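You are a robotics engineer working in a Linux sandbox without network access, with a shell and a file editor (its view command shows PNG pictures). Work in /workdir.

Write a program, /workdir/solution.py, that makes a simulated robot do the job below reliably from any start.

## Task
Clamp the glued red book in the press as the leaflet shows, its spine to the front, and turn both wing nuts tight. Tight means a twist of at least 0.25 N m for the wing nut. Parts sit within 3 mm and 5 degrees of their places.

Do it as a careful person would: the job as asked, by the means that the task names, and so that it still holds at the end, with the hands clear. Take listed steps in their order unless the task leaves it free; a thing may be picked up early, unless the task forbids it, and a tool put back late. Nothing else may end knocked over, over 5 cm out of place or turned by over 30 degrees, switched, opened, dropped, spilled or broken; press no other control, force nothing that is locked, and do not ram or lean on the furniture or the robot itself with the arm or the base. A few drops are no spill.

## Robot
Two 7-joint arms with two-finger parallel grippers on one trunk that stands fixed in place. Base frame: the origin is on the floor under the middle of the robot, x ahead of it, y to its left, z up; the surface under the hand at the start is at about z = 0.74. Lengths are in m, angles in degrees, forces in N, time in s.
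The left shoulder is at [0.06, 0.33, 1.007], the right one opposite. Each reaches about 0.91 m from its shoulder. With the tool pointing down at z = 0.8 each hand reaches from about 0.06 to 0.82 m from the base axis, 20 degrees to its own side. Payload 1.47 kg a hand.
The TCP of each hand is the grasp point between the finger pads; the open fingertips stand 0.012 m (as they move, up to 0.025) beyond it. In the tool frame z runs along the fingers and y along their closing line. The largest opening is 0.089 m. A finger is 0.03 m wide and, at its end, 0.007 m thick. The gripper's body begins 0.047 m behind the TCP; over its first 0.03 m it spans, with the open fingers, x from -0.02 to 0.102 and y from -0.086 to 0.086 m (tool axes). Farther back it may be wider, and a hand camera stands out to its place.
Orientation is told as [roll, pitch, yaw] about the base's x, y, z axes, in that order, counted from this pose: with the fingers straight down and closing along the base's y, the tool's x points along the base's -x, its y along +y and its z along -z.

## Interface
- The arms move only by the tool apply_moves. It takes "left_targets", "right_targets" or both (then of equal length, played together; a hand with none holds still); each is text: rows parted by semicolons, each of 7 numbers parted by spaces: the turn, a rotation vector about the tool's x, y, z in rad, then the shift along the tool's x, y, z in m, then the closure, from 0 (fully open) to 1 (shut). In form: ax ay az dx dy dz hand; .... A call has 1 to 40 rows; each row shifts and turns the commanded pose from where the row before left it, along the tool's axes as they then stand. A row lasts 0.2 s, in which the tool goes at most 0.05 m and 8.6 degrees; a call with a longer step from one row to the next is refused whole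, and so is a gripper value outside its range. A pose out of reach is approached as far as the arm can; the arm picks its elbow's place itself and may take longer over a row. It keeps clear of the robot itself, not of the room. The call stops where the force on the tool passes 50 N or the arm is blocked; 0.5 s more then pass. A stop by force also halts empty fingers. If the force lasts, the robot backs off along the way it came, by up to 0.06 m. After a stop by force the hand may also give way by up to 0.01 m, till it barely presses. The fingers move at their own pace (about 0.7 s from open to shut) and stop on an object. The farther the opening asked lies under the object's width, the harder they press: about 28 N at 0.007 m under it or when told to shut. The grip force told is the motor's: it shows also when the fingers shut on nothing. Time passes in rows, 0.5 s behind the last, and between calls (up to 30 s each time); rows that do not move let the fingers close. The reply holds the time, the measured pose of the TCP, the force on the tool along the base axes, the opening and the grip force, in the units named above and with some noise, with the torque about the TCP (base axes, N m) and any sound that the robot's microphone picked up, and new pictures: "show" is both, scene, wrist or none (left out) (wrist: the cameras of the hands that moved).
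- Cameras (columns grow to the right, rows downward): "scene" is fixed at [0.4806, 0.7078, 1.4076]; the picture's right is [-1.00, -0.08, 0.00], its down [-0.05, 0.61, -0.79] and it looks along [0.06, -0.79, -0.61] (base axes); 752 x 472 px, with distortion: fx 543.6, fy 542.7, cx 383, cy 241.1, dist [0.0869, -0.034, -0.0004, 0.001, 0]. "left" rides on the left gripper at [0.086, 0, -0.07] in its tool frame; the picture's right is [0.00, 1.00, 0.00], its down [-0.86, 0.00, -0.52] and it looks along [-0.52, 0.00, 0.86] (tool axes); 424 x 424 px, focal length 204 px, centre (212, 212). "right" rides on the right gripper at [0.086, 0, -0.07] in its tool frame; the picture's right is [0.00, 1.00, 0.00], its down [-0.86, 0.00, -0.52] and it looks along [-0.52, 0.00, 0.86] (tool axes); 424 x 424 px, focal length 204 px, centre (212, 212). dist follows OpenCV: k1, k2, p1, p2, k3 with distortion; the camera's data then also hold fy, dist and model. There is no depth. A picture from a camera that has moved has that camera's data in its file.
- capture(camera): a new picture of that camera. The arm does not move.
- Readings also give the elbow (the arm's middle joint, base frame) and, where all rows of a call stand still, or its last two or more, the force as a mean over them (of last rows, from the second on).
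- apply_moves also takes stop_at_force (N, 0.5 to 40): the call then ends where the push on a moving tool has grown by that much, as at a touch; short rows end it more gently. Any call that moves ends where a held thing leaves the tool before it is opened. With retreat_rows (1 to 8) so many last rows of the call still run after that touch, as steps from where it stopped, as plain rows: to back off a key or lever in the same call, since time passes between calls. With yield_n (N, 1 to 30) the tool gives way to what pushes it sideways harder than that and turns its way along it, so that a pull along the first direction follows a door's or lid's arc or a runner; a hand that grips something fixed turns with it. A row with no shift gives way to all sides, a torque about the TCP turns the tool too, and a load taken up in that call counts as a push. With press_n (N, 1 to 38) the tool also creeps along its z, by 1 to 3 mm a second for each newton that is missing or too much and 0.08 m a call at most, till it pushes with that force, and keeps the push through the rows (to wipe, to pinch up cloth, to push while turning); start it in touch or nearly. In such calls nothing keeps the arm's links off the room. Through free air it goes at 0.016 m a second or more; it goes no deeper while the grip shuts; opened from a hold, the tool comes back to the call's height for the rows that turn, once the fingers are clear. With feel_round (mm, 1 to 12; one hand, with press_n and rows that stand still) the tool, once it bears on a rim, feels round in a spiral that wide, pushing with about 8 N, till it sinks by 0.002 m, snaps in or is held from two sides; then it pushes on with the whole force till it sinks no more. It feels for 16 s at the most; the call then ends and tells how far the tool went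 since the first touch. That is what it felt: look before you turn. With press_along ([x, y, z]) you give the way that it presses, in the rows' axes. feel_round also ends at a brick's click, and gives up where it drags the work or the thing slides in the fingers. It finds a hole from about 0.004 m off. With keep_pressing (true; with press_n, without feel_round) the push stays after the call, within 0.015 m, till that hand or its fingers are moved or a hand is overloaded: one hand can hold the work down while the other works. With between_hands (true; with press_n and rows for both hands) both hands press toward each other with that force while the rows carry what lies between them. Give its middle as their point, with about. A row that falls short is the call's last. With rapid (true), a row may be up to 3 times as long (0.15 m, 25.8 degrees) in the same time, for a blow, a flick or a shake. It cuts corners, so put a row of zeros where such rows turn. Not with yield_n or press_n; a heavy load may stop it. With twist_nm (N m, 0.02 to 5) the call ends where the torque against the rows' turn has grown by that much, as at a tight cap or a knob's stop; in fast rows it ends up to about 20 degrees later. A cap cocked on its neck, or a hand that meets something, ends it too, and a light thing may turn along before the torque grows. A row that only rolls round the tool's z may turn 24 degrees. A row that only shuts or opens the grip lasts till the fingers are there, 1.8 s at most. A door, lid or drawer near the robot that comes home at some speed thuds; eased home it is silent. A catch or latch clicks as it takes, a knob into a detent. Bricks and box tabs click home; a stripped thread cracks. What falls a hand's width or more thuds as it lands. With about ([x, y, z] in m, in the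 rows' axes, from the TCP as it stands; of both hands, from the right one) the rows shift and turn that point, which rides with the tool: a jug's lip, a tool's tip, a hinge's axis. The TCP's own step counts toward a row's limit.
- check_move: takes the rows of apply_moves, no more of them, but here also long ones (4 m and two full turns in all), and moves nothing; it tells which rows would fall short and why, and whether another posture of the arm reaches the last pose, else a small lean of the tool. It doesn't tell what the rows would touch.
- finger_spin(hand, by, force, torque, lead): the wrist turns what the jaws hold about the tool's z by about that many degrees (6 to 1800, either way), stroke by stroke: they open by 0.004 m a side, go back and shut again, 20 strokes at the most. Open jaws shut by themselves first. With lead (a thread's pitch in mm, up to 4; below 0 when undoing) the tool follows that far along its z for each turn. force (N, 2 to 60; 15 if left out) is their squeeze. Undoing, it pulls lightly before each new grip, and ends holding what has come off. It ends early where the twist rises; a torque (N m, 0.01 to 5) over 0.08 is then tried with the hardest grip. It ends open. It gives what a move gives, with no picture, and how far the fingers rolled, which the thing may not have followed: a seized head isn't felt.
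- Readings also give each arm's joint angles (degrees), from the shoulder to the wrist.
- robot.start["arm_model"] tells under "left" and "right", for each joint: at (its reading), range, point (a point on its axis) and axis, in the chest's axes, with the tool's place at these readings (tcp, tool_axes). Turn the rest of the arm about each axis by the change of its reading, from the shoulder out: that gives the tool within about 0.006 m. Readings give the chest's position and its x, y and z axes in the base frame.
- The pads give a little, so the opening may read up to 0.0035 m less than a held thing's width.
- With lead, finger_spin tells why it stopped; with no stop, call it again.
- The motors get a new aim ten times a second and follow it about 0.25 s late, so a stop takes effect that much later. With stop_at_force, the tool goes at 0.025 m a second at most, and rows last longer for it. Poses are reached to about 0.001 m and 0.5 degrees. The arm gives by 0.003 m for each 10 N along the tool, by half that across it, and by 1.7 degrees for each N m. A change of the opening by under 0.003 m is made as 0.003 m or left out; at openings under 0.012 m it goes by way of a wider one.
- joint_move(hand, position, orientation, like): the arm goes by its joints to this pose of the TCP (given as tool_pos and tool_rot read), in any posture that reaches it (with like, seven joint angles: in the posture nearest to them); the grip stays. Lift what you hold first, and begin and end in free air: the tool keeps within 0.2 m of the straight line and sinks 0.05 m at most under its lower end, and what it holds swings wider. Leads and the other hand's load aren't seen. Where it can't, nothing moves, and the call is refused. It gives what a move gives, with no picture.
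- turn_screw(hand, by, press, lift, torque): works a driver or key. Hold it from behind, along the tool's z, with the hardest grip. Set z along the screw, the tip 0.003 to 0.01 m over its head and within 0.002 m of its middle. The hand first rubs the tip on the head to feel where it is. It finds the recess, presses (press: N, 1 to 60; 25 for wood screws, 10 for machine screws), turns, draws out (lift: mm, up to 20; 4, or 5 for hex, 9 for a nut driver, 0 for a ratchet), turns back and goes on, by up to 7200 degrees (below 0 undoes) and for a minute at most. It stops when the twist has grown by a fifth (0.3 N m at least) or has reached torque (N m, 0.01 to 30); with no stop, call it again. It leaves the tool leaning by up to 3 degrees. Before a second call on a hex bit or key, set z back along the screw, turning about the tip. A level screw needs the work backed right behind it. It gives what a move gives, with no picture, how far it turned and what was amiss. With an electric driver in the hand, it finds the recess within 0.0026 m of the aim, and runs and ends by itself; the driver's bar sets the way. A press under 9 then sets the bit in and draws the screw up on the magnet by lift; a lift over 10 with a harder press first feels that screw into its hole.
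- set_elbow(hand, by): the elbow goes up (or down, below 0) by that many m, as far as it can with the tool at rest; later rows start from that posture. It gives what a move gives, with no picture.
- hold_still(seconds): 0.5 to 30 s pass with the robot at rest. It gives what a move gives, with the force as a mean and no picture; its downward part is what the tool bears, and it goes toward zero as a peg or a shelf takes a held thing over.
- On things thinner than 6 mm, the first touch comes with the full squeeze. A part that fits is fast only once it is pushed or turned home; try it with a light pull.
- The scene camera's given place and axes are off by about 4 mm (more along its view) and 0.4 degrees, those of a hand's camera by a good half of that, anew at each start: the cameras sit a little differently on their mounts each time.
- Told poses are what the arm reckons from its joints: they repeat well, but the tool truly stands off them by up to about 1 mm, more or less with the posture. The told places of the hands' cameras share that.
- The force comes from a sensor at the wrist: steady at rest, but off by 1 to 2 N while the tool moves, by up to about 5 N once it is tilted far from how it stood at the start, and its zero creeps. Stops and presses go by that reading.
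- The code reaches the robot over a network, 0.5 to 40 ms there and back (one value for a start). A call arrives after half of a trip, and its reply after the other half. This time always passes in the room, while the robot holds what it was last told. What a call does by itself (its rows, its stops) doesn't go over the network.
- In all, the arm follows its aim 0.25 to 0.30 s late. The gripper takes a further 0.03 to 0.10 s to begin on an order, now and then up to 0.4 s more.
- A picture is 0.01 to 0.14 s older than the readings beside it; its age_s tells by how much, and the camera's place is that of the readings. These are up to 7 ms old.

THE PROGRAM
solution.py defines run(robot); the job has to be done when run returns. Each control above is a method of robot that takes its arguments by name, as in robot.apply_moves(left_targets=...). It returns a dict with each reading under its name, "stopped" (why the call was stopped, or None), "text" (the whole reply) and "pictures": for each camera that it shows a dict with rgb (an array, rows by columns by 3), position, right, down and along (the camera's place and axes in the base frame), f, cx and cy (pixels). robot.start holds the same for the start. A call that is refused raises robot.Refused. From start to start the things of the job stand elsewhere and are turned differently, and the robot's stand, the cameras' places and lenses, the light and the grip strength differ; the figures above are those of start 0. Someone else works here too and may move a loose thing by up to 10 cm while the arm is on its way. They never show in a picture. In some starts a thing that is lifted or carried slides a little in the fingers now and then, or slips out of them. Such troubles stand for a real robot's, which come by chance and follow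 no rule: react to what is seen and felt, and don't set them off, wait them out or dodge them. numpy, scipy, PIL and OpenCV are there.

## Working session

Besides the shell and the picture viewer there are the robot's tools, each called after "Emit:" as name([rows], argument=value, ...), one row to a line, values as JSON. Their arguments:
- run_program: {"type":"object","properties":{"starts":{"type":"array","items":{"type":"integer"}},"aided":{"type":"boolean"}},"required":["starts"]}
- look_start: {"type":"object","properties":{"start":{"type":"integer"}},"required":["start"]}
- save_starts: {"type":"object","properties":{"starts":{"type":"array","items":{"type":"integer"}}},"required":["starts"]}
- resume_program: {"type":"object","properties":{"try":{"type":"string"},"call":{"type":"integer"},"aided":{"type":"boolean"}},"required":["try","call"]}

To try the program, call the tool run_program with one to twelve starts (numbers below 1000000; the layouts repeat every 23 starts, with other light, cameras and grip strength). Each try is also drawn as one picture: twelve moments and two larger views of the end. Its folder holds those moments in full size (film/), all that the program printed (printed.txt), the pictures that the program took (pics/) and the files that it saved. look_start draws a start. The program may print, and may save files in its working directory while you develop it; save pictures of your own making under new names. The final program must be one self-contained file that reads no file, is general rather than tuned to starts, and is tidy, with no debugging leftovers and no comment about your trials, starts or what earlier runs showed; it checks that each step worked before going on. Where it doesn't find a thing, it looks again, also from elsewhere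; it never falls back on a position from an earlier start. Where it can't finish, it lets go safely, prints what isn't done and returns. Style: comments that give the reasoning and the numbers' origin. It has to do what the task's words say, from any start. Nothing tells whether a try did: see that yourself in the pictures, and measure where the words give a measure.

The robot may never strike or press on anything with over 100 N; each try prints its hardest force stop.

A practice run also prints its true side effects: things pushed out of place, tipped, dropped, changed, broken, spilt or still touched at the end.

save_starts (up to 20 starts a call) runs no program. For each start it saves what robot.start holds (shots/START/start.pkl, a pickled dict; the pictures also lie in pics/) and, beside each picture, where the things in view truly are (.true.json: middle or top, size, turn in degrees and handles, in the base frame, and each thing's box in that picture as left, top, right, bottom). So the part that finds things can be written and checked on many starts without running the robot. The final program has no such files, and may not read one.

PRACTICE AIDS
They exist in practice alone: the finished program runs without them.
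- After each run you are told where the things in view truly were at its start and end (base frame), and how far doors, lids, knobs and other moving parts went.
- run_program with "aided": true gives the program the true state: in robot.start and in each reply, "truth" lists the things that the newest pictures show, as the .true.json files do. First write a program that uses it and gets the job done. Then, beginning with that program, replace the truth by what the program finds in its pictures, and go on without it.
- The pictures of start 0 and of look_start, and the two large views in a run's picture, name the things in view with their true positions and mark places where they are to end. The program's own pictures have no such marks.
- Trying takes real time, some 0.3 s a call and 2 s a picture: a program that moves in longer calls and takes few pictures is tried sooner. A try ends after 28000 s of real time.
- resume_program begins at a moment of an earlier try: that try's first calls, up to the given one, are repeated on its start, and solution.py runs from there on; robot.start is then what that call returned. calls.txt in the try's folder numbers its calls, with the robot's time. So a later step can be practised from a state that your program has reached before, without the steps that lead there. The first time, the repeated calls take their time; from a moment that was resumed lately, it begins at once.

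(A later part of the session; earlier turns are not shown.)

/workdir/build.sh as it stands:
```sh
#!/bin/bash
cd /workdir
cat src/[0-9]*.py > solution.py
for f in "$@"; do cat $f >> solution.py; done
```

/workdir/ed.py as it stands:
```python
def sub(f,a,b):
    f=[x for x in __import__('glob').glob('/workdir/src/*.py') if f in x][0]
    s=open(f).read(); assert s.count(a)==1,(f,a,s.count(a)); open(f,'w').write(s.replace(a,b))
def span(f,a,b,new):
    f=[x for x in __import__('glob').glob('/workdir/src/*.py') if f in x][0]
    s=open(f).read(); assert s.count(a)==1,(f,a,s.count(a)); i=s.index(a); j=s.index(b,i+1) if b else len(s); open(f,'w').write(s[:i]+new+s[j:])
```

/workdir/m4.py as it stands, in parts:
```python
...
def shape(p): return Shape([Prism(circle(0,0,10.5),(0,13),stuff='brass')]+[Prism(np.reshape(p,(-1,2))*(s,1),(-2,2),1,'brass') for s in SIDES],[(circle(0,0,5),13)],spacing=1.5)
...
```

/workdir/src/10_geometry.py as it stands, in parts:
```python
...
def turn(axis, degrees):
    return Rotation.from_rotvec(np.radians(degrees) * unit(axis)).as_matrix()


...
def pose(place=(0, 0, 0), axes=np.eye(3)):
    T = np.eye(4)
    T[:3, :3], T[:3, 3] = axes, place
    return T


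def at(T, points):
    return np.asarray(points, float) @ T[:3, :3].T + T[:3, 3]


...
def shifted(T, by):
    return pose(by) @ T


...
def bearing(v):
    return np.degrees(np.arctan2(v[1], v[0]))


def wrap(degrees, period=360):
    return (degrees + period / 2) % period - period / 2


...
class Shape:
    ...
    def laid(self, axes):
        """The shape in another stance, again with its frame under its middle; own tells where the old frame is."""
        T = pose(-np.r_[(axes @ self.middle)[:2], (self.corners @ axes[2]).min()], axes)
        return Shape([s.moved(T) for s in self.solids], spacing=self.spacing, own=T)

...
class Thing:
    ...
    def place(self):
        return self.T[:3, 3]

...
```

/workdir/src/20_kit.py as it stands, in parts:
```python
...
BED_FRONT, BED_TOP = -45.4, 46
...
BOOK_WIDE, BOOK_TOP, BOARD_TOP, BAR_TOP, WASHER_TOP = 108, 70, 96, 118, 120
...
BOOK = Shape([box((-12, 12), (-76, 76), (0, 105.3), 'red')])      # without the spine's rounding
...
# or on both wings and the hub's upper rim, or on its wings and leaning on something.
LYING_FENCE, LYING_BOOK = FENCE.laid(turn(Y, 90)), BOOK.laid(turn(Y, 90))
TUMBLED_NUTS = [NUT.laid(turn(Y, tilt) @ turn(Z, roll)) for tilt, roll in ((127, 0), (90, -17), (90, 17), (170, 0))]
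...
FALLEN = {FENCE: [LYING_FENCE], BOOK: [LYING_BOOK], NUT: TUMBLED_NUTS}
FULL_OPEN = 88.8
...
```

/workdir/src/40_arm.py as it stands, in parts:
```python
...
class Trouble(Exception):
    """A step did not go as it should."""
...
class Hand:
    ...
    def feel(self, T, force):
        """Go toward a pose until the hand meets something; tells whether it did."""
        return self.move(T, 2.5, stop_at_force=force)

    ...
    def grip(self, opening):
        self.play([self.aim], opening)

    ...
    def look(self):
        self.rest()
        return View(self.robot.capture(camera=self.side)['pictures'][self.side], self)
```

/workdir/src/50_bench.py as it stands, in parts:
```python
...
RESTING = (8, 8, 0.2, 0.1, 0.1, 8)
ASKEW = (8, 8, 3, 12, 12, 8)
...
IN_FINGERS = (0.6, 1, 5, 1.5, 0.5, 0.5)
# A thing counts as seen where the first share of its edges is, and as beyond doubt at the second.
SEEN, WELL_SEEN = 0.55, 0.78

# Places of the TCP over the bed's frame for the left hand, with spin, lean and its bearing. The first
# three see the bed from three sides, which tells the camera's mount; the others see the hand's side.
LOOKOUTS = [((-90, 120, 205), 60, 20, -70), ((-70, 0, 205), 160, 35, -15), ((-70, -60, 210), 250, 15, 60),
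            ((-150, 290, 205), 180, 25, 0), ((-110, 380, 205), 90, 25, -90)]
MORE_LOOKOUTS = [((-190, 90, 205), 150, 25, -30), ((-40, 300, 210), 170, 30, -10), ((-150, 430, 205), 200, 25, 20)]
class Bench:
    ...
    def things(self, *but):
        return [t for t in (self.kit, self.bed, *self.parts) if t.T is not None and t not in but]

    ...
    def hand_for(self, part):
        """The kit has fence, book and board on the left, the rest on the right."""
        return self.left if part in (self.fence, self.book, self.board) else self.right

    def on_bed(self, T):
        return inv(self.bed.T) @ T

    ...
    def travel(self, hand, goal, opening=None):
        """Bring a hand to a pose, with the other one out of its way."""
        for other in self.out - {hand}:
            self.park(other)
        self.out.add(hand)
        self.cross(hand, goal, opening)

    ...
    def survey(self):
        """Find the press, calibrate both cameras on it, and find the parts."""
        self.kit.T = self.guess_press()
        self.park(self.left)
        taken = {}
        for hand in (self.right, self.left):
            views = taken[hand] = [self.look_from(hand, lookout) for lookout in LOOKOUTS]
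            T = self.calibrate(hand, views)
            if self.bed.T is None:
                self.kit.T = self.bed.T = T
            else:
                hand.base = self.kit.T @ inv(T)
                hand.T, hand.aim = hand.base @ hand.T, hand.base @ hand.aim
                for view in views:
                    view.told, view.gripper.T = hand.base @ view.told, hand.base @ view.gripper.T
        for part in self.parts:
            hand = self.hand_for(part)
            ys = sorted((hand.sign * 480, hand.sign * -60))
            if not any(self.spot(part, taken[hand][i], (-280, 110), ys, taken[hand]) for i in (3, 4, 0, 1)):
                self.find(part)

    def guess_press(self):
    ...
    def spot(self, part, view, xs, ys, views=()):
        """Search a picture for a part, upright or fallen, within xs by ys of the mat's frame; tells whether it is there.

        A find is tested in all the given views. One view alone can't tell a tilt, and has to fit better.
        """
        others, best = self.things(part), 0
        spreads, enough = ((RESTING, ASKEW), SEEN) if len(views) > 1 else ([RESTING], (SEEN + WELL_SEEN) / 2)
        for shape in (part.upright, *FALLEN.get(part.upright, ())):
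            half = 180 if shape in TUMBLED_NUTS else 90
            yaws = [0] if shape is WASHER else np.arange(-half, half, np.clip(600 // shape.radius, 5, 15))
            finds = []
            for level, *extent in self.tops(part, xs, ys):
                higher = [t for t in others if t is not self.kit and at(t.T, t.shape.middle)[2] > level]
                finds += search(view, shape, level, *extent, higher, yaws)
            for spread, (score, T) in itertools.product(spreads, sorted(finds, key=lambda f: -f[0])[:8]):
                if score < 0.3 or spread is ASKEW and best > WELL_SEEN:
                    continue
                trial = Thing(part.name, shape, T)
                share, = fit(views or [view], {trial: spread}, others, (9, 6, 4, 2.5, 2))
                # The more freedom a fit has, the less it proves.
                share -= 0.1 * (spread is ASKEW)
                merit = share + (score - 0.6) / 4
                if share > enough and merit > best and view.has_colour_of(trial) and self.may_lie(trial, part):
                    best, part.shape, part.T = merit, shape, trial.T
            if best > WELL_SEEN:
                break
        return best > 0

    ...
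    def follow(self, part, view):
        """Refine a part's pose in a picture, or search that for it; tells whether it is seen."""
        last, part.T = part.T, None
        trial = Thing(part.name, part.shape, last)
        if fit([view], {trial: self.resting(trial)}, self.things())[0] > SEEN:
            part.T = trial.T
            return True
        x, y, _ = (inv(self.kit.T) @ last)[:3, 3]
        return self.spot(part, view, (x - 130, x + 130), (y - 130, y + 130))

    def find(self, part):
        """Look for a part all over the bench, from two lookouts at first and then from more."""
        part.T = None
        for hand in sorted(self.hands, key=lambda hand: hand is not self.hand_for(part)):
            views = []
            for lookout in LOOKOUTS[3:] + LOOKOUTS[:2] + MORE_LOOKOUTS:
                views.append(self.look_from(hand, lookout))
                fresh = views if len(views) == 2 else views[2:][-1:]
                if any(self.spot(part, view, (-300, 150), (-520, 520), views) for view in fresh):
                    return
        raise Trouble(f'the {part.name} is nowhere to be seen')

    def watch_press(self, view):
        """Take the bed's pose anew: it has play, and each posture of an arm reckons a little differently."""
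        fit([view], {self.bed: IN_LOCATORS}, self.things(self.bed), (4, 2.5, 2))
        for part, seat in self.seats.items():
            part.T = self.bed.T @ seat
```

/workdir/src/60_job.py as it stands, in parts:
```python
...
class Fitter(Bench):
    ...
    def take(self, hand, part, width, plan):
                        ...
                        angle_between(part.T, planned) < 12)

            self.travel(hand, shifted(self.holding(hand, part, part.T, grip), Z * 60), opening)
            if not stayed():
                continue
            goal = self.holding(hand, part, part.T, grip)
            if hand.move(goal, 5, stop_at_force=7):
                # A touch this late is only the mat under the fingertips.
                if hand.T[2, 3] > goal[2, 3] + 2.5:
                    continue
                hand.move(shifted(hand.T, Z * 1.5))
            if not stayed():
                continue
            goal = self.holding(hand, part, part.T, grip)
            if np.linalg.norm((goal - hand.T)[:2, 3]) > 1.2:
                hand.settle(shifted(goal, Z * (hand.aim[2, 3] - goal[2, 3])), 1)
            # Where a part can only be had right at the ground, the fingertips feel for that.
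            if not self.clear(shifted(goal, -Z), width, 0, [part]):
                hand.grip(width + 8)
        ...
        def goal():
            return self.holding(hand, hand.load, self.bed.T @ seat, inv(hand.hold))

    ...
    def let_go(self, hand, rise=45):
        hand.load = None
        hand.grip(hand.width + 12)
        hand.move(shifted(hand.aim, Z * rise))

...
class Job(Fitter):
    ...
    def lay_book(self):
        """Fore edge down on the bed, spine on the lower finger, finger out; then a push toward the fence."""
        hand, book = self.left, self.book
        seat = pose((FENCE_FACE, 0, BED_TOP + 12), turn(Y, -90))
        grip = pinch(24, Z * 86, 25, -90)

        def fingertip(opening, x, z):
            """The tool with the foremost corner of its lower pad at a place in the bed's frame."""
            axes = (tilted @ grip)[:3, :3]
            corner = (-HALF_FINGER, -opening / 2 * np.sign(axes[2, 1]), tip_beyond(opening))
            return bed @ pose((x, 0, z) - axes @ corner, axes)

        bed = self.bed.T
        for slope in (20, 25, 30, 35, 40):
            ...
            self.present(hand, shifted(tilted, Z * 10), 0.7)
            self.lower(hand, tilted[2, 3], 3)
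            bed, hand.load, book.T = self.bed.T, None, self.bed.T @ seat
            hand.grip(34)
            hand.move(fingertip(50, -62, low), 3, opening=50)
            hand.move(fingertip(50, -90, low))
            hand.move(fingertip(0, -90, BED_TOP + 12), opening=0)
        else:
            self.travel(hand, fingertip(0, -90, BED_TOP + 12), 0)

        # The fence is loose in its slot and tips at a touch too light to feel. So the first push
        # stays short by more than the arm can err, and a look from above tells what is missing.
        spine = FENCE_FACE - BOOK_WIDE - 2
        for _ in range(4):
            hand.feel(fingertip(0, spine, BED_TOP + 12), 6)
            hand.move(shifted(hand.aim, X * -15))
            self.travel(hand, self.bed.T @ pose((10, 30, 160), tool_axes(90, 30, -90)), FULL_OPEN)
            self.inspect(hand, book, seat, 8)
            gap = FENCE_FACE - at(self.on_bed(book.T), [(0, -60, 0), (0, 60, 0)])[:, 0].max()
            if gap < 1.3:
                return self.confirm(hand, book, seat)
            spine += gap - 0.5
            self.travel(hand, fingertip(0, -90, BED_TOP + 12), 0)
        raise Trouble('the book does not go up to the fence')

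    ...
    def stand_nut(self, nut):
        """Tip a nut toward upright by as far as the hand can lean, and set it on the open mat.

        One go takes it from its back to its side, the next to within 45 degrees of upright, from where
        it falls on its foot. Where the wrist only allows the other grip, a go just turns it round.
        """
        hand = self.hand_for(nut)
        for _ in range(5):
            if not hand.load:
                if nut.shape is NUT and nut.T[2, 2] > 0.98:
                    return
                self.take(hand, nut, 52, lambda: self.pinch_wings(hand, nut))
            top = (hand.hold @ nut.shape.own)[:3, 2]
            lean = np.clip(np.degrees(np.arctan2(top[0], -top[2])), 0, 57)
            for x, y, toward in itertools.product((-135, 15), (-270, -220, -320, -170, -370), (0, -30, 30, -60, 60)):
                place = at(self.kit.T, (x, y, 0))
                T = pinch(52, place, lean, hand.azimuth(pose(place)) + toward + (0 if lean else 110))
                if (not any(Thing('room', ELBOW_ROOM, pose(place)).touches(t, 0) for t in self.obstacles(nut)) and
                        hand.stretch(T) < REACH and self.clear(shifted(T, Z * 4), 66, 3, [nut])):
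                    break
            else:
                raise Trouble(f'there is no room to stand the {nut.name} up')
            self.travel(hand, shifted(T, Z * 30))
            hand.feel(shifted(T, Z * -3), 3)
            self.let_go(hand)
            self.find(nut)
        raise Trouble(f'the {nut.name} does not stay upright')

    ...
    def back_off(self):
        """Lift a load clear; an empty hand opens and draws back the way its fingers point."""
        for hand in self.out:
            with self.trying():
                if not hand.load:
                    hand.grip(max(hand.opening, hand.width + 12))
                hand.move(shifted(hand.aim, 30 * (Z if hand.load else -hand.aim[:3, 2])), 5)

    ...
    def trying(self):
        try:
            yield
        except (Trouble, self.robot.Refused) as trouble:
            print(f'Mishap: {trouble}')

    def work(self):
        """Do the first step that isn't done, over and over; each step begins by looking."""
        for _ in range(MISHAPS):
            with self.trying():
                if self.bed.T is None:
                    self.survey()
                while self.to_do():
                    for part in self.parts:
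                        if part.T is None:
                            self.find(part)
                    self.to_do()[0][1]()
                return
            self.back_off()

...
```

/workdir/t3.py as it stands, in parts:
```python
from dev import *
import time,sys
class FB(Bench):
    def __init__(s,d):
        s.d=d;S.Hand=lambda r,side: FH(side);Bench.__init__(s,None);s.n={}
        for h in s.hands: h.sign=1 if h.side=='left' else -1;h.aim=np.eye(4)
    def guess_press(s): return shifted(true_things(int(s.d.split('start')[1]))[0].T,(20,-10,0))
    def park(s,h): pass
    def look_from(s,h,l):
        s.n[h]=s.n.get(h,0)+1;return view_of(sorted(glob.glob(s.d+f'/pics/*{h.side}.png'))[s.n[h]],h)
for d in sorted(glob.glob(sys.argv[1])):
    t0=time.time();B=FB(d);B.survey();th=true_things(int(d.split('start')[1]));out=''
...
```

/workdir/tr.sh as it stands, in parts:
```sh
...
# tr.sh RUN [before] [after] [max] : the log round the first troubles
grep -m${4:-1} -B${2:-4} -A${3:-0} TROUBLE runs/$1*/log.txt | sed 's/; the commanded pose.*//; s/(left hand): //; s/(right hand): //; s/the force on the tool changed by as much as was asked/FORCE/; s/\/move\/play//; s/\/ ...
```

Emit:
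run_program(starts=[141,144], aided=true)

```text
start 141: the program ran to its end; ended at 522 s after 364 calls; force stops 0; side effects: none; picture: runs/038_start141/film.png
truly, at the start (base frame, m): fence strip middle [0.508, 0.385, 0.765], turned -90.0 degrees; glued book middle [0.725, 0.385, 0.803], turned 0.0 degrees; pressing board middle [0.614, 0.414, 0.762], turned -103.0 degrees; cross bar middle [0.715, -0.165, 0.76], turned -90.0 degrees; washer middle [0.628, -0.105, 0.758], turned -90.0 degrees; washer middle [0.628, -0.205, 0.758], turned -90.0 degrees; wing nut middle [0.564, -0.171, 0.762], turned -125.0 degrees; wing nut middle [0.547, -0.3, 0.762], turned -153.0 degrees; press kit board middle [0.63, 0.115, 0.759], turned -90.0 degrees; book press bed middle [0.685, 0.115, 0.814], turned -90.0 degrees
truly, at the end (base frame, m): fence strip middle [0.508, 0.385, 0.765], turned -90.0 degrees; glued book middle [0.725, 0.385, 0.803], turned 0.0 degrees; pressing board middle [0.614, 0.414, 0.762], turned -103.0 degrees; cross bar middle [0.715, -0.165, 0.76], turned -90.0 degrees; washer middle [0.577, -0.156, 0.771], turned -70.0 degrees; washer middle [0.628, -0.205, 0.758], turned -90.0 degrees; wing nut middle [0.564, -0.172, 0.762], turned -128.0 degrees; wing nut middle [0.528, -0.116, 0.762], turned -153.0 degrees
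Not done: fence in its slot, book on the bed, pressing board on the book, cross bar on the rods, left washer on its rod, right washer on its rod, left wing nut on its rod, right wing nut on its rod, left wing nut run down, right wing nut run down, wing nuts tight

start 144: the program ran to its end; ended at 497 s after 337 calls; force stops 0; side effects: none; picture: runs/038_start144/film.png
truly, at the start (base frame, m): fence strip middle [0.535, 0.14, 0.765], turned 92.0 degrees; glued book middle [0.725, 0.185, 0.803], turned 0.0 degrees; pressing board middle [0.605, 0.185, 0.762], turned -90.0 degrees; cross bar middle [0.715, -0.365, 0.76], turned -90.0 degrees; washer middle [0.628, -0.305, 0.758], turned -90.0 degrees; washer middle [0.628, -0.405, 0.758], turned -90.0 degrees; wing nut middle [0.545, -0.305, 0.762], turned -90.0 degrees; wing nut middle [0.535, -0.495, 0.762], turned 122.0 degrees; press kit board middle [0.63, -0.085, 0.759], turned -90.0 degrees; book press bed middle [0.685, -0.085, 0.814], turned -90.0 degrees
truly, at the end (base frame, m): fence strip middle [0.535, 0.14, 0.765], turned 92.0 degrees; glued book middle [0.725, 0.185, 0.803], turned 0.0 degrees; pressing board middle [0.605, 0.185, 0.762], turned -90.0 degrees; cross bar middle [0.727, -0.398, 0.76], turned -90.0 degrees; washer middle [0.673, -0.325, 0.75], turned 147.0 degrees; washer middle [0.628, -0.405, 0.758], turned -90.0 degrees; wing nut middle [0.545, -0.305, 0.762], turned -90.0 degrees; wing nut middle [0.522, -0.399, 0.762], turned 172.0 degrees
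Not done: fence in its slot, book on the bed, pressing board on the book, cross bar on the rods, left washer on its rod, right washer on its rod, left wing nut on its rod, right wing nut on its rod, left wing nut run down, right wing nut run down, wing nuts tight
```

```bash
cd /workdir; for r in runs/038*; do grep -E "RESULT|TROUBLE|Trace|=== DROP|watch_load.*share" $r/log.txt | grep -v "bed share" | sed 's/array//g; s/  */ /g; s/onbed.*est/est/' | cut -c1-150; done
```

```text
=== DROP 38 wing nut
 fit@50 watch_load wing nut share 0.78 moved [ 0.7 -0.5 0.2 -0.3 0.1 -0.1] est-true [ 0.8 0. -0.7] tilt 0 yaw -152.0
RESULT wing nut [0] [-185.2 -167.5 -0.1 0. -0.1 -61. ] tilt 0 (([-184.8, -167. , 13.9]), 0)
=== DROP 64 washer
 fit@75 watch_load washer share 0.91 moved [ 0.7 0.4 0.8 0.1 0. -0. ] est-true [ 1.4 0.4 -0.1] tilt 0 yaw -89.0
RESULT washer [] [-109.9 -265.8 0.1 -0. -0.1 0.1] tilt 0 (([-110.8, -268. , 21.9]), 12)
=== DROP 89 wing nut
 fit@100 watch_load wing nut share 0.86 moved [ 0.6 -0.1 1.5 -0.2 0.1 -0.2] est-true [0.4 0.1 0.8] tilt 0 yaw -150.0
RESULT wing nut [0] [-127.9 -195.1 -0. -0. -0.1 -3. ] tilt 0 (([-127.8, -195. , 13.9]), 0)
=== DROP 114 washer
RESULT washer [] [-110.7 -265.7 0.1 -0. -0.1 -0.1] tilt 0 (([-110.8, -268. , 21.9]), 12)
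RESULT washer [] [-110.5 -265.8 0.1 -0. -0.1 -0.3] tilt 0 (([-110.8, -268. , 21.9]), 12)
RESULT washer [] [-110.3 -268.6 21.2 -11. 1. -0.1] tilt 11 (([-110.8, -268. , 21.9]), 12)
 fit@175 watch_load washer share 0.93 moved [ 1. 0.9 0.3 0.2 -0. -0. ] est-true [ 1.2 -0.4 -0.1] tilt 11 yaw -76.0
RESULT washer [] [-109.2 -268. 0.1 -0. -0.1 0.1] tilt 0 (([-108.8, -271. , 22.9]), 6)
=== DROP 189 wing nut
 fit@200 watch_load wing nut share 0.80 moved [ 0.9 0.2 0.9 -0.8 0.2 -0.1] est-true [ 0.2 -0. -0.1] tilt 0 yaw -93.0
RESULT wing nut [0] [-172.7 -145.1 -0.1 0. -0.1 -100.6] tilt 0 (([-172.8, -145. , 13.9]), 0)
=== DROP 214 washer
RESULT washer [] [-108.8 -268.1 -0. -0. -0.1 0. ] tilt 0 (([-108.8, -271. , 22.9]), 6)
RESULT washer [] [-108.9 -268.3 -0. -0. -0.1 0. ] tilt 0 (([-108.8, -271. , 22.9]), 6)
RESULT washer [] [-108.8 -268.1 -0. -0. -0.1 0.1] tilt 0 (([-108.8, -271. , 22.9]), 6)
RESULT washer [] [-109.1 -267.9 -0. -0. -0.1 0.1] tilt 0 (([-108.8, -271. , 22.9]), 6)
!!! TROUBLE fit_washer/bring_round/take the washer could not be gripped
=== DROP 268 wing nut
 fit@282 watch_load wing nut share 0.92 moved [ 0.3 0.1 1.2 -0.2 0.1 -0.1] est-true [0.8 0.1 0.1] tilt 0 yaw 169.0
RESULT wing nut [0] [-159. -154.8 -0.1 -0. -0.1 -49.8] tilt 0 (([-158.8, -156. , 13.9]), 0)
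=== DROP 296 washer
RESULT washer [] [-106. -285.9 -0. -0. -0.1 0.2] tilt 0 (([-108.8, -271. , 22.9]), 6)
!!! TROUBLE fit_washer/bring_round/take/plan the washer lies where the hand cannot take it
=== DROP 315 wing nut
 fit@326 watch_load wing nut share 0.85 moved [ 1. -0. 1.1 0. 0.1 -0.1] est-true [ 1.1 0.2 -0.1] tilt 1 yaw -140.0
RESULT wing nut [3] [-186.7 -135.8 -0.2 -0.1 0. 135.6] tilt 90 (([-186.8, -136. , 10.9]), 90)
=== DROP 340 washer
!!! TROUBLE fit_washer/bring_round/take/plan the washer lies where the hand cannot take it
=== DROP 342 wing nut
!!! TROUBLE start_nut/stand_nut/feel/move/play/arrive the wing nut slipped out of the fingers
=== DROP 360 washer
!!! TROUBLE fit_washer/bring_round/take/plan the washer lies where the hand cannot take it
=== DROP 37 wing nut
 fit@49 watch_load wing nut share 0.87 moved [-0.1 0.2 0.6 -0.3 -0.1 -0. ] est-true [-0.6 0.5 -1.6] tilt 0 yaw 122.0
RESULT wing nut [1] [-144.5 -96. 0.9 39.8 -17.1 81.6] tilt 90 (([-140.8, -104.5, 11.7]), 90)
=== DROP 63 washer
 fit@74 watch_load washer share 0.88 moved [-1. -0.9 1.5 0. -0. 0. ] est-true [-0.9 0.2 -0.4] tilt 0 yaw -81.0
RESULT washer [] [ -7.1 -196.6 0.3 -0. -0.2 0. ] tilt 0 (([ -5.8, -199.5, 2.7]), 0)
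=== DROP 88 wing nut
!!! TROUBLE start_nut/stand_nut/feel/move/play/arrive the wing nut slipped out of the fingers
=== DROP 111 washer
 fit@125 watch_load washer share 0.92 moved [-1.1 0.6 1.3 -0. -0. -0. ] est-true [ 0. 1.7 -0.2] tilt 0 yaw -73.0
RESULT washer [] [ -9.3 -199.6 0.3 -0. -0.2 0.1] tilt 0 (([ -7.8, -201.5, 2.7]), 0)
=== DROP 139 wing nut
RESULT wing nut [0] [-151.7 -316.4 0. -0.2 -0.1 81.8] tilt 0 (([-149.8, -317.5, 14.7]), 0)
 fit@156 watch_load wing nut share 0.91 moved [-1. 0. 1.6 -0. -0.1 0.3] est-true [0.3 1.4 0.5] tilt 0 yaw 172.0
RESULT wing nut [0] [-118.2 -173.7 0. -0.1 -0.2 9.9] tilt 0 (([-115.8, -173.5, 14.7]), 0)
=== DROP 170 washer
 fit@183 watch_load washer share 0.93 moved [-0.9 0.2 1. 0. -0. 0. ] est-true [-0.9 0.7 -0.7] tilt 0 yaw -73.0
RESULT washer [] [-111.7 -270.2 0.1 -0. -0.2 -0.1] tilt 0 (([-109.8, -271.5, 2.7]), 0)
=== DROP 197 wing nut
 fit@208 watch_load wing nut share 0.90 moved [-0.9 0.2 2.1 -0.4 -0.2 0.1] est-true [-1.5 1.4 0.7] tilt 0 yaw -79.0
RESULT wing nut [2] [-144.6 -91.9 -0.2 -0.2 -0.1 95.7] tilt 90 (([-142.8, -93.5, 11.7]), 90)
=== DROP 222 washer
 fit@235 watch_load washer share 0.93 moved [-0.9 0.1 1.6 0. -0. 0. ] est-true [0.1 0.8 0.1] tilt 0 yaw -72.0
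RESULT washer [] [ -8.8 -199.7 0.3 -0.1 -0.2 -0.1] tilt 0 (([ -5.8, -200.5, 2.7]), 0)
=== DROP 249 wing nut
!!! TROUBLE start_nut/stand_nut/feel/move/play/arrive the wing nut slipped out of the fingers
=== DROP 267 washer
 fit@281 watch_load washer share 0.93 moved [-0.9 0.1 1.1 0. -0. -0. ] est-true [-0.6 1.5 -0.7] tilt 0 yaw -73.0
!!! TROUBLE travel/cross/move/play/arrive the washer slipped out of the fingers
=== DROP 286 wing nut
RESULT wing nut [0] [-163.1 -315.1 -0. -0.2 -0.1 82.3] tilt 0 (([-160.8, -316.5, 14.7]), 0)
 fit@305 watch_load wing nut share 0.95 moved [-1. 0.1 1. -0.1 -0.1 -0.1] est-true [-0.6 1.9 -0. ] tilt 0 yaw 172.0
=== DROP 311 washer
RESULT washer [] [ -55.9 -208.2 6.2 -22.9 0.4 -0.1] tilt 23 (([ -52.8, -207.5, 8.7]), 23)
 fit@330 watch_load washer share 0.91 moved [-0.7 0.2 0.3 -0.1 -0. -0. ] est-true [-0.8 1.2 -0.7] tilt 23 yaw -68.0
!!! TROUBLE put_back/travel/cross/move/play/arrive the washer slipped out of the fingers
```

```bash
cd /workdir
grep -B5 "TROUBLE" runs/038_start144/log.txt | sed 's/; the commanded pose.*//; s/\/move\/play//; s/\/play//; s/(right hand): //; s/the force on the tool changed by as much as was asked/FORCE/; s/onbed.*est/est/; s/  */ /g' | cut -c1-190
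```

```text
103 160s start_nut/stand_nut/take/grip r [-142.2 -97.3 23.6] w50.7 F[-1.6 -1.2 7.9] Tz0.05 q[ 19 24 -2 121 1 35 -76]
104 162s start_nut/stand_nut/travel/cross r [-143.2 -97.6 217.2] w50.7 F[ 0.1 -0.2 -0.3] Tz0.00 q[ 18 7 -1 109 0 64 -75]
107 168s tart_nut/stand_nut/travel/cross/swing r [-147.2 -318.3 217.6] w50.7 F[ 0.2 -0.3 0. ] Tz0.04 q[-56 -12 41 161 -19 -31 19]
108 170s start_nut/stand_nut/travel/cross r [-146.4 -317.9 54.1] w50.7 F[ 0. -0.2 0.1] Tz0.04 q[-45 42 39 154 10 -68 -28]
109 172s start_nut/stand_nut/feel r [-146.3 -318.7 34.5] w19.2 F[ 0.5 -0.3 1.5] Tz0.07 q[-44 47 36 152 8 -70 -28] stopped in row 9 the held thing left the tool
!!! TROUBLE start_nut/stand_nut/feel/arrive the wing nut slipped out of the fingers
--
259 380s start_nut/stand_nut/take/grip r [-145. -85.5 23.7] w50.3 F[ 0.4 -0.1 3.3] Tz0.02 q[ 20 24 -2 120 1 36 -78]
260 382s start_nut/stand_nut/travel/cross r [-145.1 -86.1 217.9] w50.3 F[-0.2 -0.2 -0.4] Tz0.00 q[ 20 7 -1 109 0 64 -78]
263 388s tart_nut/stand_nut/travel/cross/swing r [-147.2 -318. 217.8] w50.3 F[ 0. -0.1 -0.6] Tz0.04 q[-56 -12 41 161 -19 -31 19]
264 390s start_nut/stand_nut/travel/cross r [-146.7 -318. 54.8] w50.3 F[ 0.1 0.2 -0.2] Tz-0.02 q[-45 42 39 154 9 -67 -28]
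265 393s start_nut/stand_nut/feel r [-144.5 -317.2 28.7] w4.4 F[1.8 1.2 3.3] Tz0.02 q[-43 48 35 151 7 -71 -29] stopped in row 14 the held thing left the tool
!!! TROUBLE start_nut/stand_nut/feel/arrive the wing nut slipped out of the fingers
--
 fit@281 watch_load/watch_press bed share 0.93 moved [-0.2 -0.7 -0. -0. 0. -0.2] est-true [-0. 1.3 -2.5] tilt 0 yaw -90.0
 fit@281 watch_load washer share 0.93 moved [-0.9 0.1 1.1 0. -0. -0. ] est-true [-0.6 1.5 -0.7] tilt 0 yaw -73.0
282 417s travel/cross r [ -17. -199.7 208.7] w28.5 F[ 0.1 0. -0.1] Tz0.00 q[ 35 12 -32 133 -6 -13 13]
283 418s travel/cross/swing/made/by_joints r [ -62.7 -208. 208.6] w28.5 F[0.2 0.1 0.3] Tz0.01 q[ 59 5 -53 143 7 -16 0]
284 421s travel/cross r [ -62.8 -207.3 66. ] w0.0 F[-0.3 -0.3 0.4] Tz0.04 q[ 32 33 -31 140 -9 -40 23] stopped in row 8 the held thing left the tool
!!! TROUBLE travel/cross/arrive the washer slipped out of the fingers
--
 fit@330 watch_load/watch_press bed share 0.76 moved [-1.1 -1.7 -0. -0. -0. 0. ] est-true [-0.4 1.7 -2.5] tilt 0 yaw -90.0
 fit@330 watch_load washer share 0.91 moved [-0.7 0.2 0.3 -0.1 -0. -0. ] est-true [-0.8 1.2 -0.7] tilt 23 yaw -68.0
331 488s put_back/travel/cross r [ -54.9 -201.7 209.1] w30.0 F[-0.1 0. -0.1] Tz-0.01 q[ -2 20 0 94 19 68 -99]
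332 489s put_back/travel/cross/swing/made/by_joints r [ -53.7 -201.5 209.7] w30.0 F[-0.2 -0.1 0.1] Tz-0.01 q[ -2 21 0 93 19 68 -99]
333 491s put_back/travel/cross r [ -53.6 -202.5 126.6] w0.0 F[0. 0. 0.2] Tz-0.01 q[ -2 25 1 100 20 57 -102] heard: thud stopped in row 5 the held thing left the tool
!!! TROUBLE put_back/travel/cross/arrive the washer slipped out of the fingers
```

```bash
cd /workdir; for f in runs/03[12]*/log.txt; do grep "stayed/follow" $f | awk -v f=$f '{for(i=1;i<=NF;i++) if($i=="share" && $(i+1)<0.62) print f,$1,$(i-1),$(i+1)}'; done | awk '{k=$1" "$3; c[k]++; s[k]=s[k]" "$2":"$4} END{for(k in c) print k,c[k],substr(s[k],1,60)}'; for f in runs/03[12]*/log.txt; do grep "stayed/follow" $f | awk '{for(i=1;i<=NF;i++) if($i=="share") print $(i-1),$(i+1)}'; done | python3 -c "
import sys,collections,numpy as np
d=collections.defaultdict(list)
for l in sys.stdin: a,b=l.split(); d[a].append(float(b))
for k,v in d.items(): v=np.array(v); v=v[v>.55]; print(k,len(v),np.percentile(v,[0,5,50]))"
```

```text
runs/032_start137/log.txt board 1  fit@90:0.08
runs/031_start7/log.txt book 35  fit@84:0.37 fit@97:0.27 fit@110:0.38 fit@123:0.36 fit@136:0
runs/032_start121/log.txt nut 19  fit@210:0.40 fit@233:0.36 fit@256:0.34 fit@268:0.42 fit@291
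fence 38 [0.73  0.797 0.9  ]
book 38 [0.8    0.8255 0.9   ]
board 38 [0.8    0.8285 0.92  ]
bar 36 [0.73   0.7875 0.935 ]
washer 66 [0.78  0.835 0.94 ]
nut 62 [0.75  0.841 0.93 ]
```

```bash
cd /workdir; python3 - <<'E'
from ed import *
span('50_',"# A thing counts as seen","\n\n# Places","""# The share of a thing's edges that has to be found: for it to count as seen, for a single picture to
# settle where it lies, and for no other explanation to be worth trying.
SEEN, SURE, WELL_SEEN = 0.55, 0.67, 0.78""")
sub('50_',"([RESTING], (SEEN + WELL_SEEN) / 2)","([RESTING], SURE)")
sub('50_',"self.things())[0] > SEEN:","self.things())[0] > SURE:")
span('50_',"    def find(self, part):","    def watch_press",'''    def find(self, *parts):
        """Look for parts all over the bench: from two lookouts, then from more, then with the other hand."""
        for part in parts:
            part.T = None
        for hand in sorted(self.hands, key=lambda hand: hand is not self.hand_for(parts[0])):
            views = []
            for lookout in LOOKOUTS[3:] + LOOKOUTS[:2] + MORE_LOOKOUTS:
                views.append(self.look_from(hand, lookout))
                fresh = views if len(views) == 2 else views[2:][-1:]
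                parts = [part for part in parts
                         if not any(self.spot(part, view, (-300, 150), (-520, 520), views) for view in fresh)]
                if not parts:
                    return
        raise Trouble(f'the {parts[0].name} is nowhere to be seen')

    def find_missing(self):
        for hand in self.hands:
            missing = [part for part in self.parts if part.T is None and self.hand_for(part) is hand]
            if missing:
                self.find(*missing)

''')
sub('50_',"""            if not any(self.spot(part, taken[hand][i], (-280, 110), ys, taken[hand]) for i in (3, 4, 0, 1)):
                self.find(part)
""","""            for i in (3, 4, 0, 1):
                if self.spot(part, taken[hand][i], (-280, 110), ys, taken[hand]):
                    break
""")
sub('50_',"""                    FULL_OPEN)
        return hand.look()""","""                    None if hand.load else FULL_OPEN)
        return hand.look()""")
j='60_'
sub(j,"""                    for part in self.parts:
                        if part.T is None:
                            self.find(part)
""","""                    self.find_missing()
""")
sub(j,"""                if hand.T[2, 3] > goal[2, 3] + 2.5:
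                    continue
""","""                if hand.T[2, 3] > goal[2, 3] + 2.5:
                    raise Trouble(f'the fingers met something beside the {part.name}')
""")
sub(j,"""        \"\"\"Lift a load clear; an empty hand opens and draws back the way its fingers point.\"\"\"
        for hand in self.out:
            with self.trying():
                if not hand.load:
                    hand.grip(max(hand.opening, hand.width + 12))
""","""        \"\"\"Lift a load clear; an empty hand opens, draws back the way its fingers point, and will look anew.\"\"\"
        for hand in self.out:
            with self.trying():
                if not hand.load:
                    for part in self.parts:
                        if part not in self.seats and self.hand_for(part) is hand:
                            part.T = None
                    hand.grip(max(hand.opening, hand.width + 12))
""")
sub(j,"""            self.travel(hand, shifted(T, Z * 30))
            hand.feel(shifted(T, Z * -3), 3)
            self.let_go(hand)
""","""            # Pressed on the mat it would swivel out of the pinch, so it is let go just over it.
            hang = max(0, place[2] - at(T @ hand.hold, nut.shape.corners)[:, 2].min())
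            self.travel(hand, shifted(T, Z * (hang + 25)))
            hand.feel(shifted(T, Z * (hang + 3)), 3)
            self.let_go(hand)
""")
sub(j,"""        hand, book = self.left, self.book
""","""        hand, book = self.left, self.book
        if book.shape is LYING_BOOK:
            raise Trouble('the book lies flat, wider than the hand opens')
""")
E
grep -n "part.T = None\|lost.T\|book.T = " src/60_job.py; ./build.sh dbg.py; python3 t3.py 'runs/032_start11*'
```

```text
142:            part.T = None
267:            bed, hand.load, book.T = self.bed.T, None, self.bed.T @ seat
478:                            part.T = None
tart110  bo:0.1/0 pr:0.4/-0 cr:0.3/0 fe:0.2/-0 wi:0.3/1 wi:0.2/0 wa:0.5/0 wa:0.5/0 13s
tart113  bo:0.3/0 pr:0.2/-0 cr:0.2/-0 fe:0.3/0 wi:0.3/-0 wi:0.3/0 wa:0.4/0 wa:0.5/0 12s
```

```bash
cd /workdir; python3 - <<'E'
from ed import *
j='60_'
sub('20_',"BOOK.laid(turn(Y, 90))","BOOK.laid(turn(Y, -90))")
sub(j,"""        if book.shape is LYING_BOOK:
            raise Trouble('the book lies flat, wider than the hand opens')
""","""        if book.shape is LYING_BOOK:
            lying = self.on_bed(book.T)
            if abs(lying[2, 3] - BED_TOP) > 3 or abs(wrap(bearing(lying[:3, 0]), 180)) > 20:
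                raise Trouble('the book lies flat, wider than the hand opens')
            # It can only have come to lie so from the hand, which held it spine to the front.
            book.shape, book.T = BOOK, book.T @ pose(axes=turn(Z, 180 * (lying[0, 0] < 0))) @ LYING_BOOK.own
""")
sub(j,"""        else:
            self.travel(hand, fingertip(0, -90, BED_TOP + 12), 0)
""","""        else:
            self.travel(hand, fingertip(0, min(-90, at(self.on_bed(book.T), Z * BOOK_WIDE)[0] - 15), BED_TOP + 12), 0)
""")
E
./build.sh dbg.py; python3 -c "import solution" && rm -f log.txt; cp -r src src_039
```

```text
(no output)
```

Emit:
run_program(starts=[200,201,202,203,204,205,206,207])

```text
start 200: the program ran to its end; ended at 646 s after 414 calls; force stops 0; side effects: none; picture: runs/039_start200/film.png
truly, at the start (base frame, m): fence strip middle [0.631, 0.138, 0.765], turned 4.0 degrees; glued book middle [0.725, 0.235, 0.803], turned 0.0 degrees; pressing board middle [0.609, 0.303, 0.762], turned 78.0 degrees; cross bar middle [0.715, -0.315, 0.76], turned -90.0 degrees; washer middle [0.628, -0.255, 0.758], turned -90.0 degrees; washer middle [0.628, -0.355, 0.758], turned -90.0 degrees; wing nut middle [0.545, -0.217, 0.762], turned -128.0 degrees; wing nut middle [0.527, -0.411, 0.762], turned -5.0 degrees; press kit board middle [0.63, -0.035, 0.759], turned -90.0 degrees; book press bed middle [0.685, -0.035, 0.814], turned -90.0 degrees
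truly, at the end (base frame, m): fence strip middle [0.739, -0.034, 0.799], turned -90.0 degrees; glued book middle [0.679, -0.034, 0.807], turned -77.0 degrees; pressing board middle [0.686, -0.035, 0.832], turned -90.0 degrees; cross bar middle [0.686, -0.034, 0.856], turned -90.0 degrees; washer middle [0.686, 0.07, 0.868], turned -70.0 degrees; washer middle [0.686, -0.139, 0.868], turned -72.0 degrees; wing nut middle [0.686, -0.139, 0.882], turned 57.0 degrees; wing nut middle [0.685, 0.071, 0.882], turned -30.0 degrees
The book is clamped and both wing nuts are tight.

start 201: the program ran to its end; ended at 786 s after 510 calls; force stops 0; side effects: none; picture: runs/039_start201/film.png
truly, at the start (base frame, m): fence strip middle [0.449, 0.401, 0.765], turned -46.0 degrees; glued book middle [0.675, 0.385, 0.803], turned 0.0 degrees; pressing board middle [0.555, 0.385, 0.762], turned -90.0 degrees; cross bar middle [0.495, 0.122, 0.76], turned 85.0 degrees; washer middle [0.578, -0.105, 0.758], turned -90.0 degrees; washer middle [0.578, -0.205, 0.758], turned -90.0 degrees; wing nut middle [0.512, -0.06, 0.762], turned -94.0 degrees; wing nut middle [0.503, -0.247, 0.762], turned -52.0 degrees; book press bed middle [0.635, 0.115, 0.814], turned -90.0 degrees; press kit board middle [0.58, 0.115, 0.759], turned -90.0 degrees; book press leaflet middle [0.882, -0.155, 0.873], turned -83.0 degrees
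truly, at the end (base frame, m): fence strip middle [0.688, 0.115, 0.799], turned -90.0 degrees; glued book middle [0.63, 0.117, 0.807], turned 85.0 degrees; pressing board middle [0.636, 0.116, 0.832], turned 90.0 degrees; cross bar middle [0.635, 0.116, 0.856], turned 89.0 degrees; washer middle [0.636, 0.22, 0.868], turned -65.0 degrees; washer middle [0.634, 0.01, 0.868], turned -176.0 degrees; wing nut middle [0.634, 0.01, 0.882], turned -114.0 degrees; wing nut middle [0.635, 0.22, 0.882], turned -90.0 degrees
Mishap: the fingers met something beside the pressing board
Mishap: the pressing board slipped out of the fingers
Mishap: the wing nut slipped out of the fingers
The book is clamped and both wing nuts are tight.

start 202: the program ran to its end; ended at 646 s after 410 calls; force stops 0; side effects: none; picture: runs/039_start202/film.png
truly, at the start (base frame, m): fence strip middle [0.597, 0.246, 0.765], turned 32.0 degrees; glued book middle [0.775, 0.335, 0.803], turned 0.0 degrees; pressing board middle [0.656, 0.428, 0.762], turned 91.0 degrees; cross bar middle [0.765, -0.215, 0.76], turned -90.0 degrees; washer middle [0.678, -0.155, 0.758], turned -90.0 degrees; washer middle [0.678, -0.255, 0.758], turned -90.0 degrees; wing nut middle [0.595, -0.155, 0.762], turned -90.0 degrees; wing nut middle [0.585, -0.242, 0.762], turned -179.0 degrees
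truly, at the end (base frame, m): fence strip middle [0.788, 0.064, 0.799], turned -90.0 degrees; glued book middle [0.729, 0.065, 0.807], turned 69.0 degrees; pressing board middle [0.737, 0.065, 0.832], turned -90.0 degrees; cross bar middle [0.736, 0.065, 0.856], turned -90.0 degrees; washer middle [0.736, 0.169, 0.868], turned -71.0 degrees; washer middle [0.734, -0.04, 0.868], turned -79.0 degrees; wing nut middle [0.736, 0.17, 0.882], turned 89.0 degrees; wing nut middle [0.735, -0.04, 0.882], turned 81.0 degrees
Mishap: the pressing board slipped out of the fingers
The book is clamped and both wing nuts are tight.

start 203: the program ran to its end; ended at 431 s after 274 calls; force stops 0; side effects: none; picture: runs/039_start203/film.png
truly, at the start (base frame, m): fence strip middle [0.508, 0.335, 0.765], turned -90.0 degrees; glued book middle [0.725, 0.335, 0.803], turned 0.0 degrees; pressing board middle [0.612, 0.297, 0.762], turned -115.0 degrees; cross bar middle [0.715, -0.215, 0.76], turned -90.0 degrees; washer middle [0.628, -0.155, 0.758], turned -90.0 degrees; washer middle [0.628, -0.255, 0.758], turned -90.0 degrees; wing nut middle [0.545, -0.155, 0.762], turned -90.0 degrees; wing nut middle [0.531, -0.284, 0.762], turned -2.0 degrees; press kit board middle [0.63, 0.065, 0.759], turned -90.0 degrees; book press bed middle [0.685, 0.065, 0.814], turned -90.0 degrees
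truly, at the end (base frame, m): fence strip middle [0.738, 0.065, 0.799], turned 90.0 degrees; glued book middle [0.68, 0.065, 0.807], turned 179.0 degrees; pressing board middle [0.687, 0.065, 0.832], turned 90.0 degrees; cross bar middle [0.686, 0.066, 0.856], turned -90.0 degrees; washer middle [0.685, 0.17, 0.868], turned -70.0 degrees; washer middle [0.685, -0.039, 0.868], turned -76.0 degrees; wing nut middle [0.512, -0.164, 0.758], turned -64.0 degrees; wing nut middle [0.604, -0.232, 0.762], turned 8.0 degrees
Mishap: the wing nut slipped out of the fingers
Mishap: the right arm did not get where it should
Mishap: the wing nut slipped out of the fingers
Mishap: the wing nut lies where the hand cannot take it
Mishap: the wing nut lies where the hand cannot take it
Mishap: the wing nut lies where the hand cannot take it
Mishap: the wing nut lies where the hand cannot take it
Mishap: the wing nut lies where the hand cannot take it
Mishap: the wing nut lies where the hand cannot take it
Not done: left wing nut on its rod, right wing nut on its rod, left wing nut run down, right wing nut run down, wing nuts tight

start 204: the program ran to its end; ended at 1052 s after 650 calls; force stops 0; side effects: none; picture: runs/039_start204/film.png
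truly, at the start (base frame, m): fence strip middle [0.508, 0.335, 0.765], turned -90.0 degrees; glued book middle [0.725, 0.335, 0.803], turned 0.0 degrees; pressing board middle [0.605, 0.335, 0.762], turned -90.0 degrees; cross bar middle [0.715, -0.215, 0.76], turned -90.0 degrees; washer middle [0.628, -0.155, 0.758], turned -90.0 degrees; washer middle [0.628, -0.255, 0.758], turned -90.0 degrees; wing nut middle [0.577, -0.103, 0.762], turned 146.0 degrees; wing nut middle [0.56, -0.254, 0.762], turned -143.0 degrees; press kit board middle [0.63, 0.065, 0.759], turned -90.0 degrees; book press bed middle [0.685, 0.065, 0.814], turned -90.0 degrees
truly, at the end (base frame, m): fence strip middle [0.739, 0.065, 0.799], turned 90.0 degrees; glued book middle [0.681, 0.066, 0.807], turned -45.0 degrees; pressing board middle [0.686, 0.065, 0.832], turned 90.0 degrees; cross bar middle [0.685, 0.066, 0.856], turned -90.0 degrees; washer middle [0.685, -0.039, 0.868], turned -84.0 degrees; washer middle [0.685, 0.17, 0.868], turned -69.0 degrees; wing nut middle [0.686, 0.17, 0.882], turned 103.0 degrees; wing nut middle [0.685, -0.04, 0.882], turned 140.0 degrees
Mishap: the wing nut slipped out of the fingers
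Mishap: the wing nut slipped out of the fingers
Mishap: the wing nut slipped out of the fingers
Mishap: the wing nut does not lie the way it did
The book is clamped and both wing nuts are tight.

start 205: the program ran to its end; ended at 656 s after 415 calls; force stops 0; side effects: none; picture: runs/039_start205/film.png
truly, at the start (base frame, m): fence strip middle [0.535, 0.224, 0.765], turned -86.0 degrees; glued book middle [0.775, 0.285, 0.803], turned 0.0 degrees; pressing board middle [0.656, 0.258, 0.762], turned 75.0 degrees; cross bar middle [0.765, -0.265, 0.76], turned -90.0 degrees; washer middle [0.678, -0.205, 0.758], turned -90.0 degrees; washer middle [0.678, -0.305, 0.758], turned -90.0 degrees; wing nut middle [0.595, -0.205, 0.762], turned -90.0 degrees; wing nut middle [0.576, -0.267, 0.762], turned 32.0 degrees; press kit board middle [0.68, 0.015, 0.759], turned -90.0 degrees
truly, at the end (base frame, m): fence strip middle [0.788, 0.015, 0.799], turned -90.0 degrees; glued book middle [0.73, 0.016, 0.807], turned -82.0 degrees; pressing board middle [0.735, 0.016, 0.832], turned -90.0 degrees; cross bar middle [0.735, 0.015, 0.856], turned -90.0 degrees; washer middle [0.734, 0.12, 0.868], turned -68.0 degrees; washer middle [0.735, -0.09, 0.868], turned -70.0 degrees; wing nut middle [0.735, 0.121, 0.882], turned 95.0 degrees; wing nut middle [0.735, -0.089, 0.882], turned -57.0 degrees
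The book is clamped and both wing nuts are tight.

start 206: the program ran to its end; ended at 268 s after 150 calls; force stops 0; side effects: none; picture: runs/039_start206/film.png
truly, at the start (base frame, m): fence strip middle [0.491, 0.399, 0.765], turned -106.0 degrees; glued book middle [0.725, 0.335, 0.803], turned 0.0 degrees; pressing board middle [0.605, 0.335, 0.762], turned -90.0 degrees; cross bar middle [0.703, -0.299, 0.76], turned 94.0 degrees; washer middle [0.628, -0.155, 0.758], turned -90.0 degrees; washer middle [0.628, -0.255, 0.758], turned -90.0 degrees; wing nut middle [0.568, -0.147, 0.762], turned -161.0 degrees; wing nut middle [0.564, -0.277, 0.762], turned -21.0 degrees; press kit board middle [0.63, 0.065, 0.759], turned -90.0 degrees; book press bed middle [0.685, 0.065, 0.814], turned -90.0 degrees
truly, at the end (base frame, m): fence strip middle [0.494, 0.399, 0.759], turned -118.0 degrees; glued book middle [0.725, 0.335, 0.803], turned 0.0 degrees; pressing board middle [0.605, 0.335, 0.762], turned -90.0 degrees; cross bar middle [0.703, -0.299, 0.76], turned 94.0 degrees; washer middle [0.628, -0.155, 0.758], turned -90.0 degrees; washer middle [0.628, -0.255, 0.758], turned -90.0 degrees; wing nut middle [0.568, -0.147, 0.762], turned -161.0 degrees; wing nut middle [0.564, -0.277, 0.762], turned -21.0 degrees
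Mishap: the fence slipped out of the fingers
Mishap: the fence lies where the hand cannot take it
Mishap: the fence lies where the hand cannot take it
Mishap: the fence lies where the hand cannot take it
Mishap: the fence lies where the hand cannot take it
Mishap: the fence lies where the hand cannot take it
Mishap: the fence lies where the hand cannot take it
Mishap: the fence lies where the hand cannot take it
Not done: fence in its slot, book on the bed, pressing board on the book, cross bar on the rods, left washer on its rod, right washer on its rod, left wing nut on its rod, right wing nut on its rod, left wing nut run down, right wing nut run down, wing nuts tight

start 207: the program ran to its end; ended at 666 s after 430 calls; force stops 0; side effects: none; picture: runs/039_start207/film.png
truly, at the start (base frame, m): fence strip middle [0.566, 0.27, 0.765], turned -171.0 degrees; glued book middle [0.725, 0.185, 0.803], turned 0.0 degrees; pressing board middle [0.603, 0.147, 0.762], turned -102.0 degrees; cross bar middle [0.726, -0.417, 0.76], turned 93.0 degrees; washer middle [0.628, -0.305, 0.758], turned -90.0 degrees; washer middle [0.628, -0.405, 0.758], turned -90.0 degrees; wing nut middle [0.55, -0.269, 0.762], turned 118.0 degrees; wing nut middle [0.535, -0.374, 0.762], turned -32.0 degrees; press kit board middle [0.63, -0.085, 0.759], turned -90.0 degrees; book press bed middle [0.685, -0.085, 0.814], turned -90.0 degrees
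truly, at the end (base frame, m): fence strip middle [0.738, -0.085, 0.799], turned 90.0 degrees; glued book middle [0.68, -0.085, 0.807], turned 81.0 degrees; pressing board middle [0.686, -0.085, 0.832], turned -90.0 degrees; cross bar middle [0.686, -0.084, 0.856], turned -90.0 degrees; washer middle [0.685, -0.19, 0.868], turned -77.0 degrees; washer middle [0.685, 0.019, 0.868], turned -49.0 degrees; wing nut middle [0.685, -0.19, 0.882], turned 71.0 degrees; wing nut middle [0.685, 0.02, 0.882], turned -31.0 degrees
Mishap: the nut did not catch the thread
Mishap: the nut did not catch the thread
The book is clamped and both wing nuts are tight.
```

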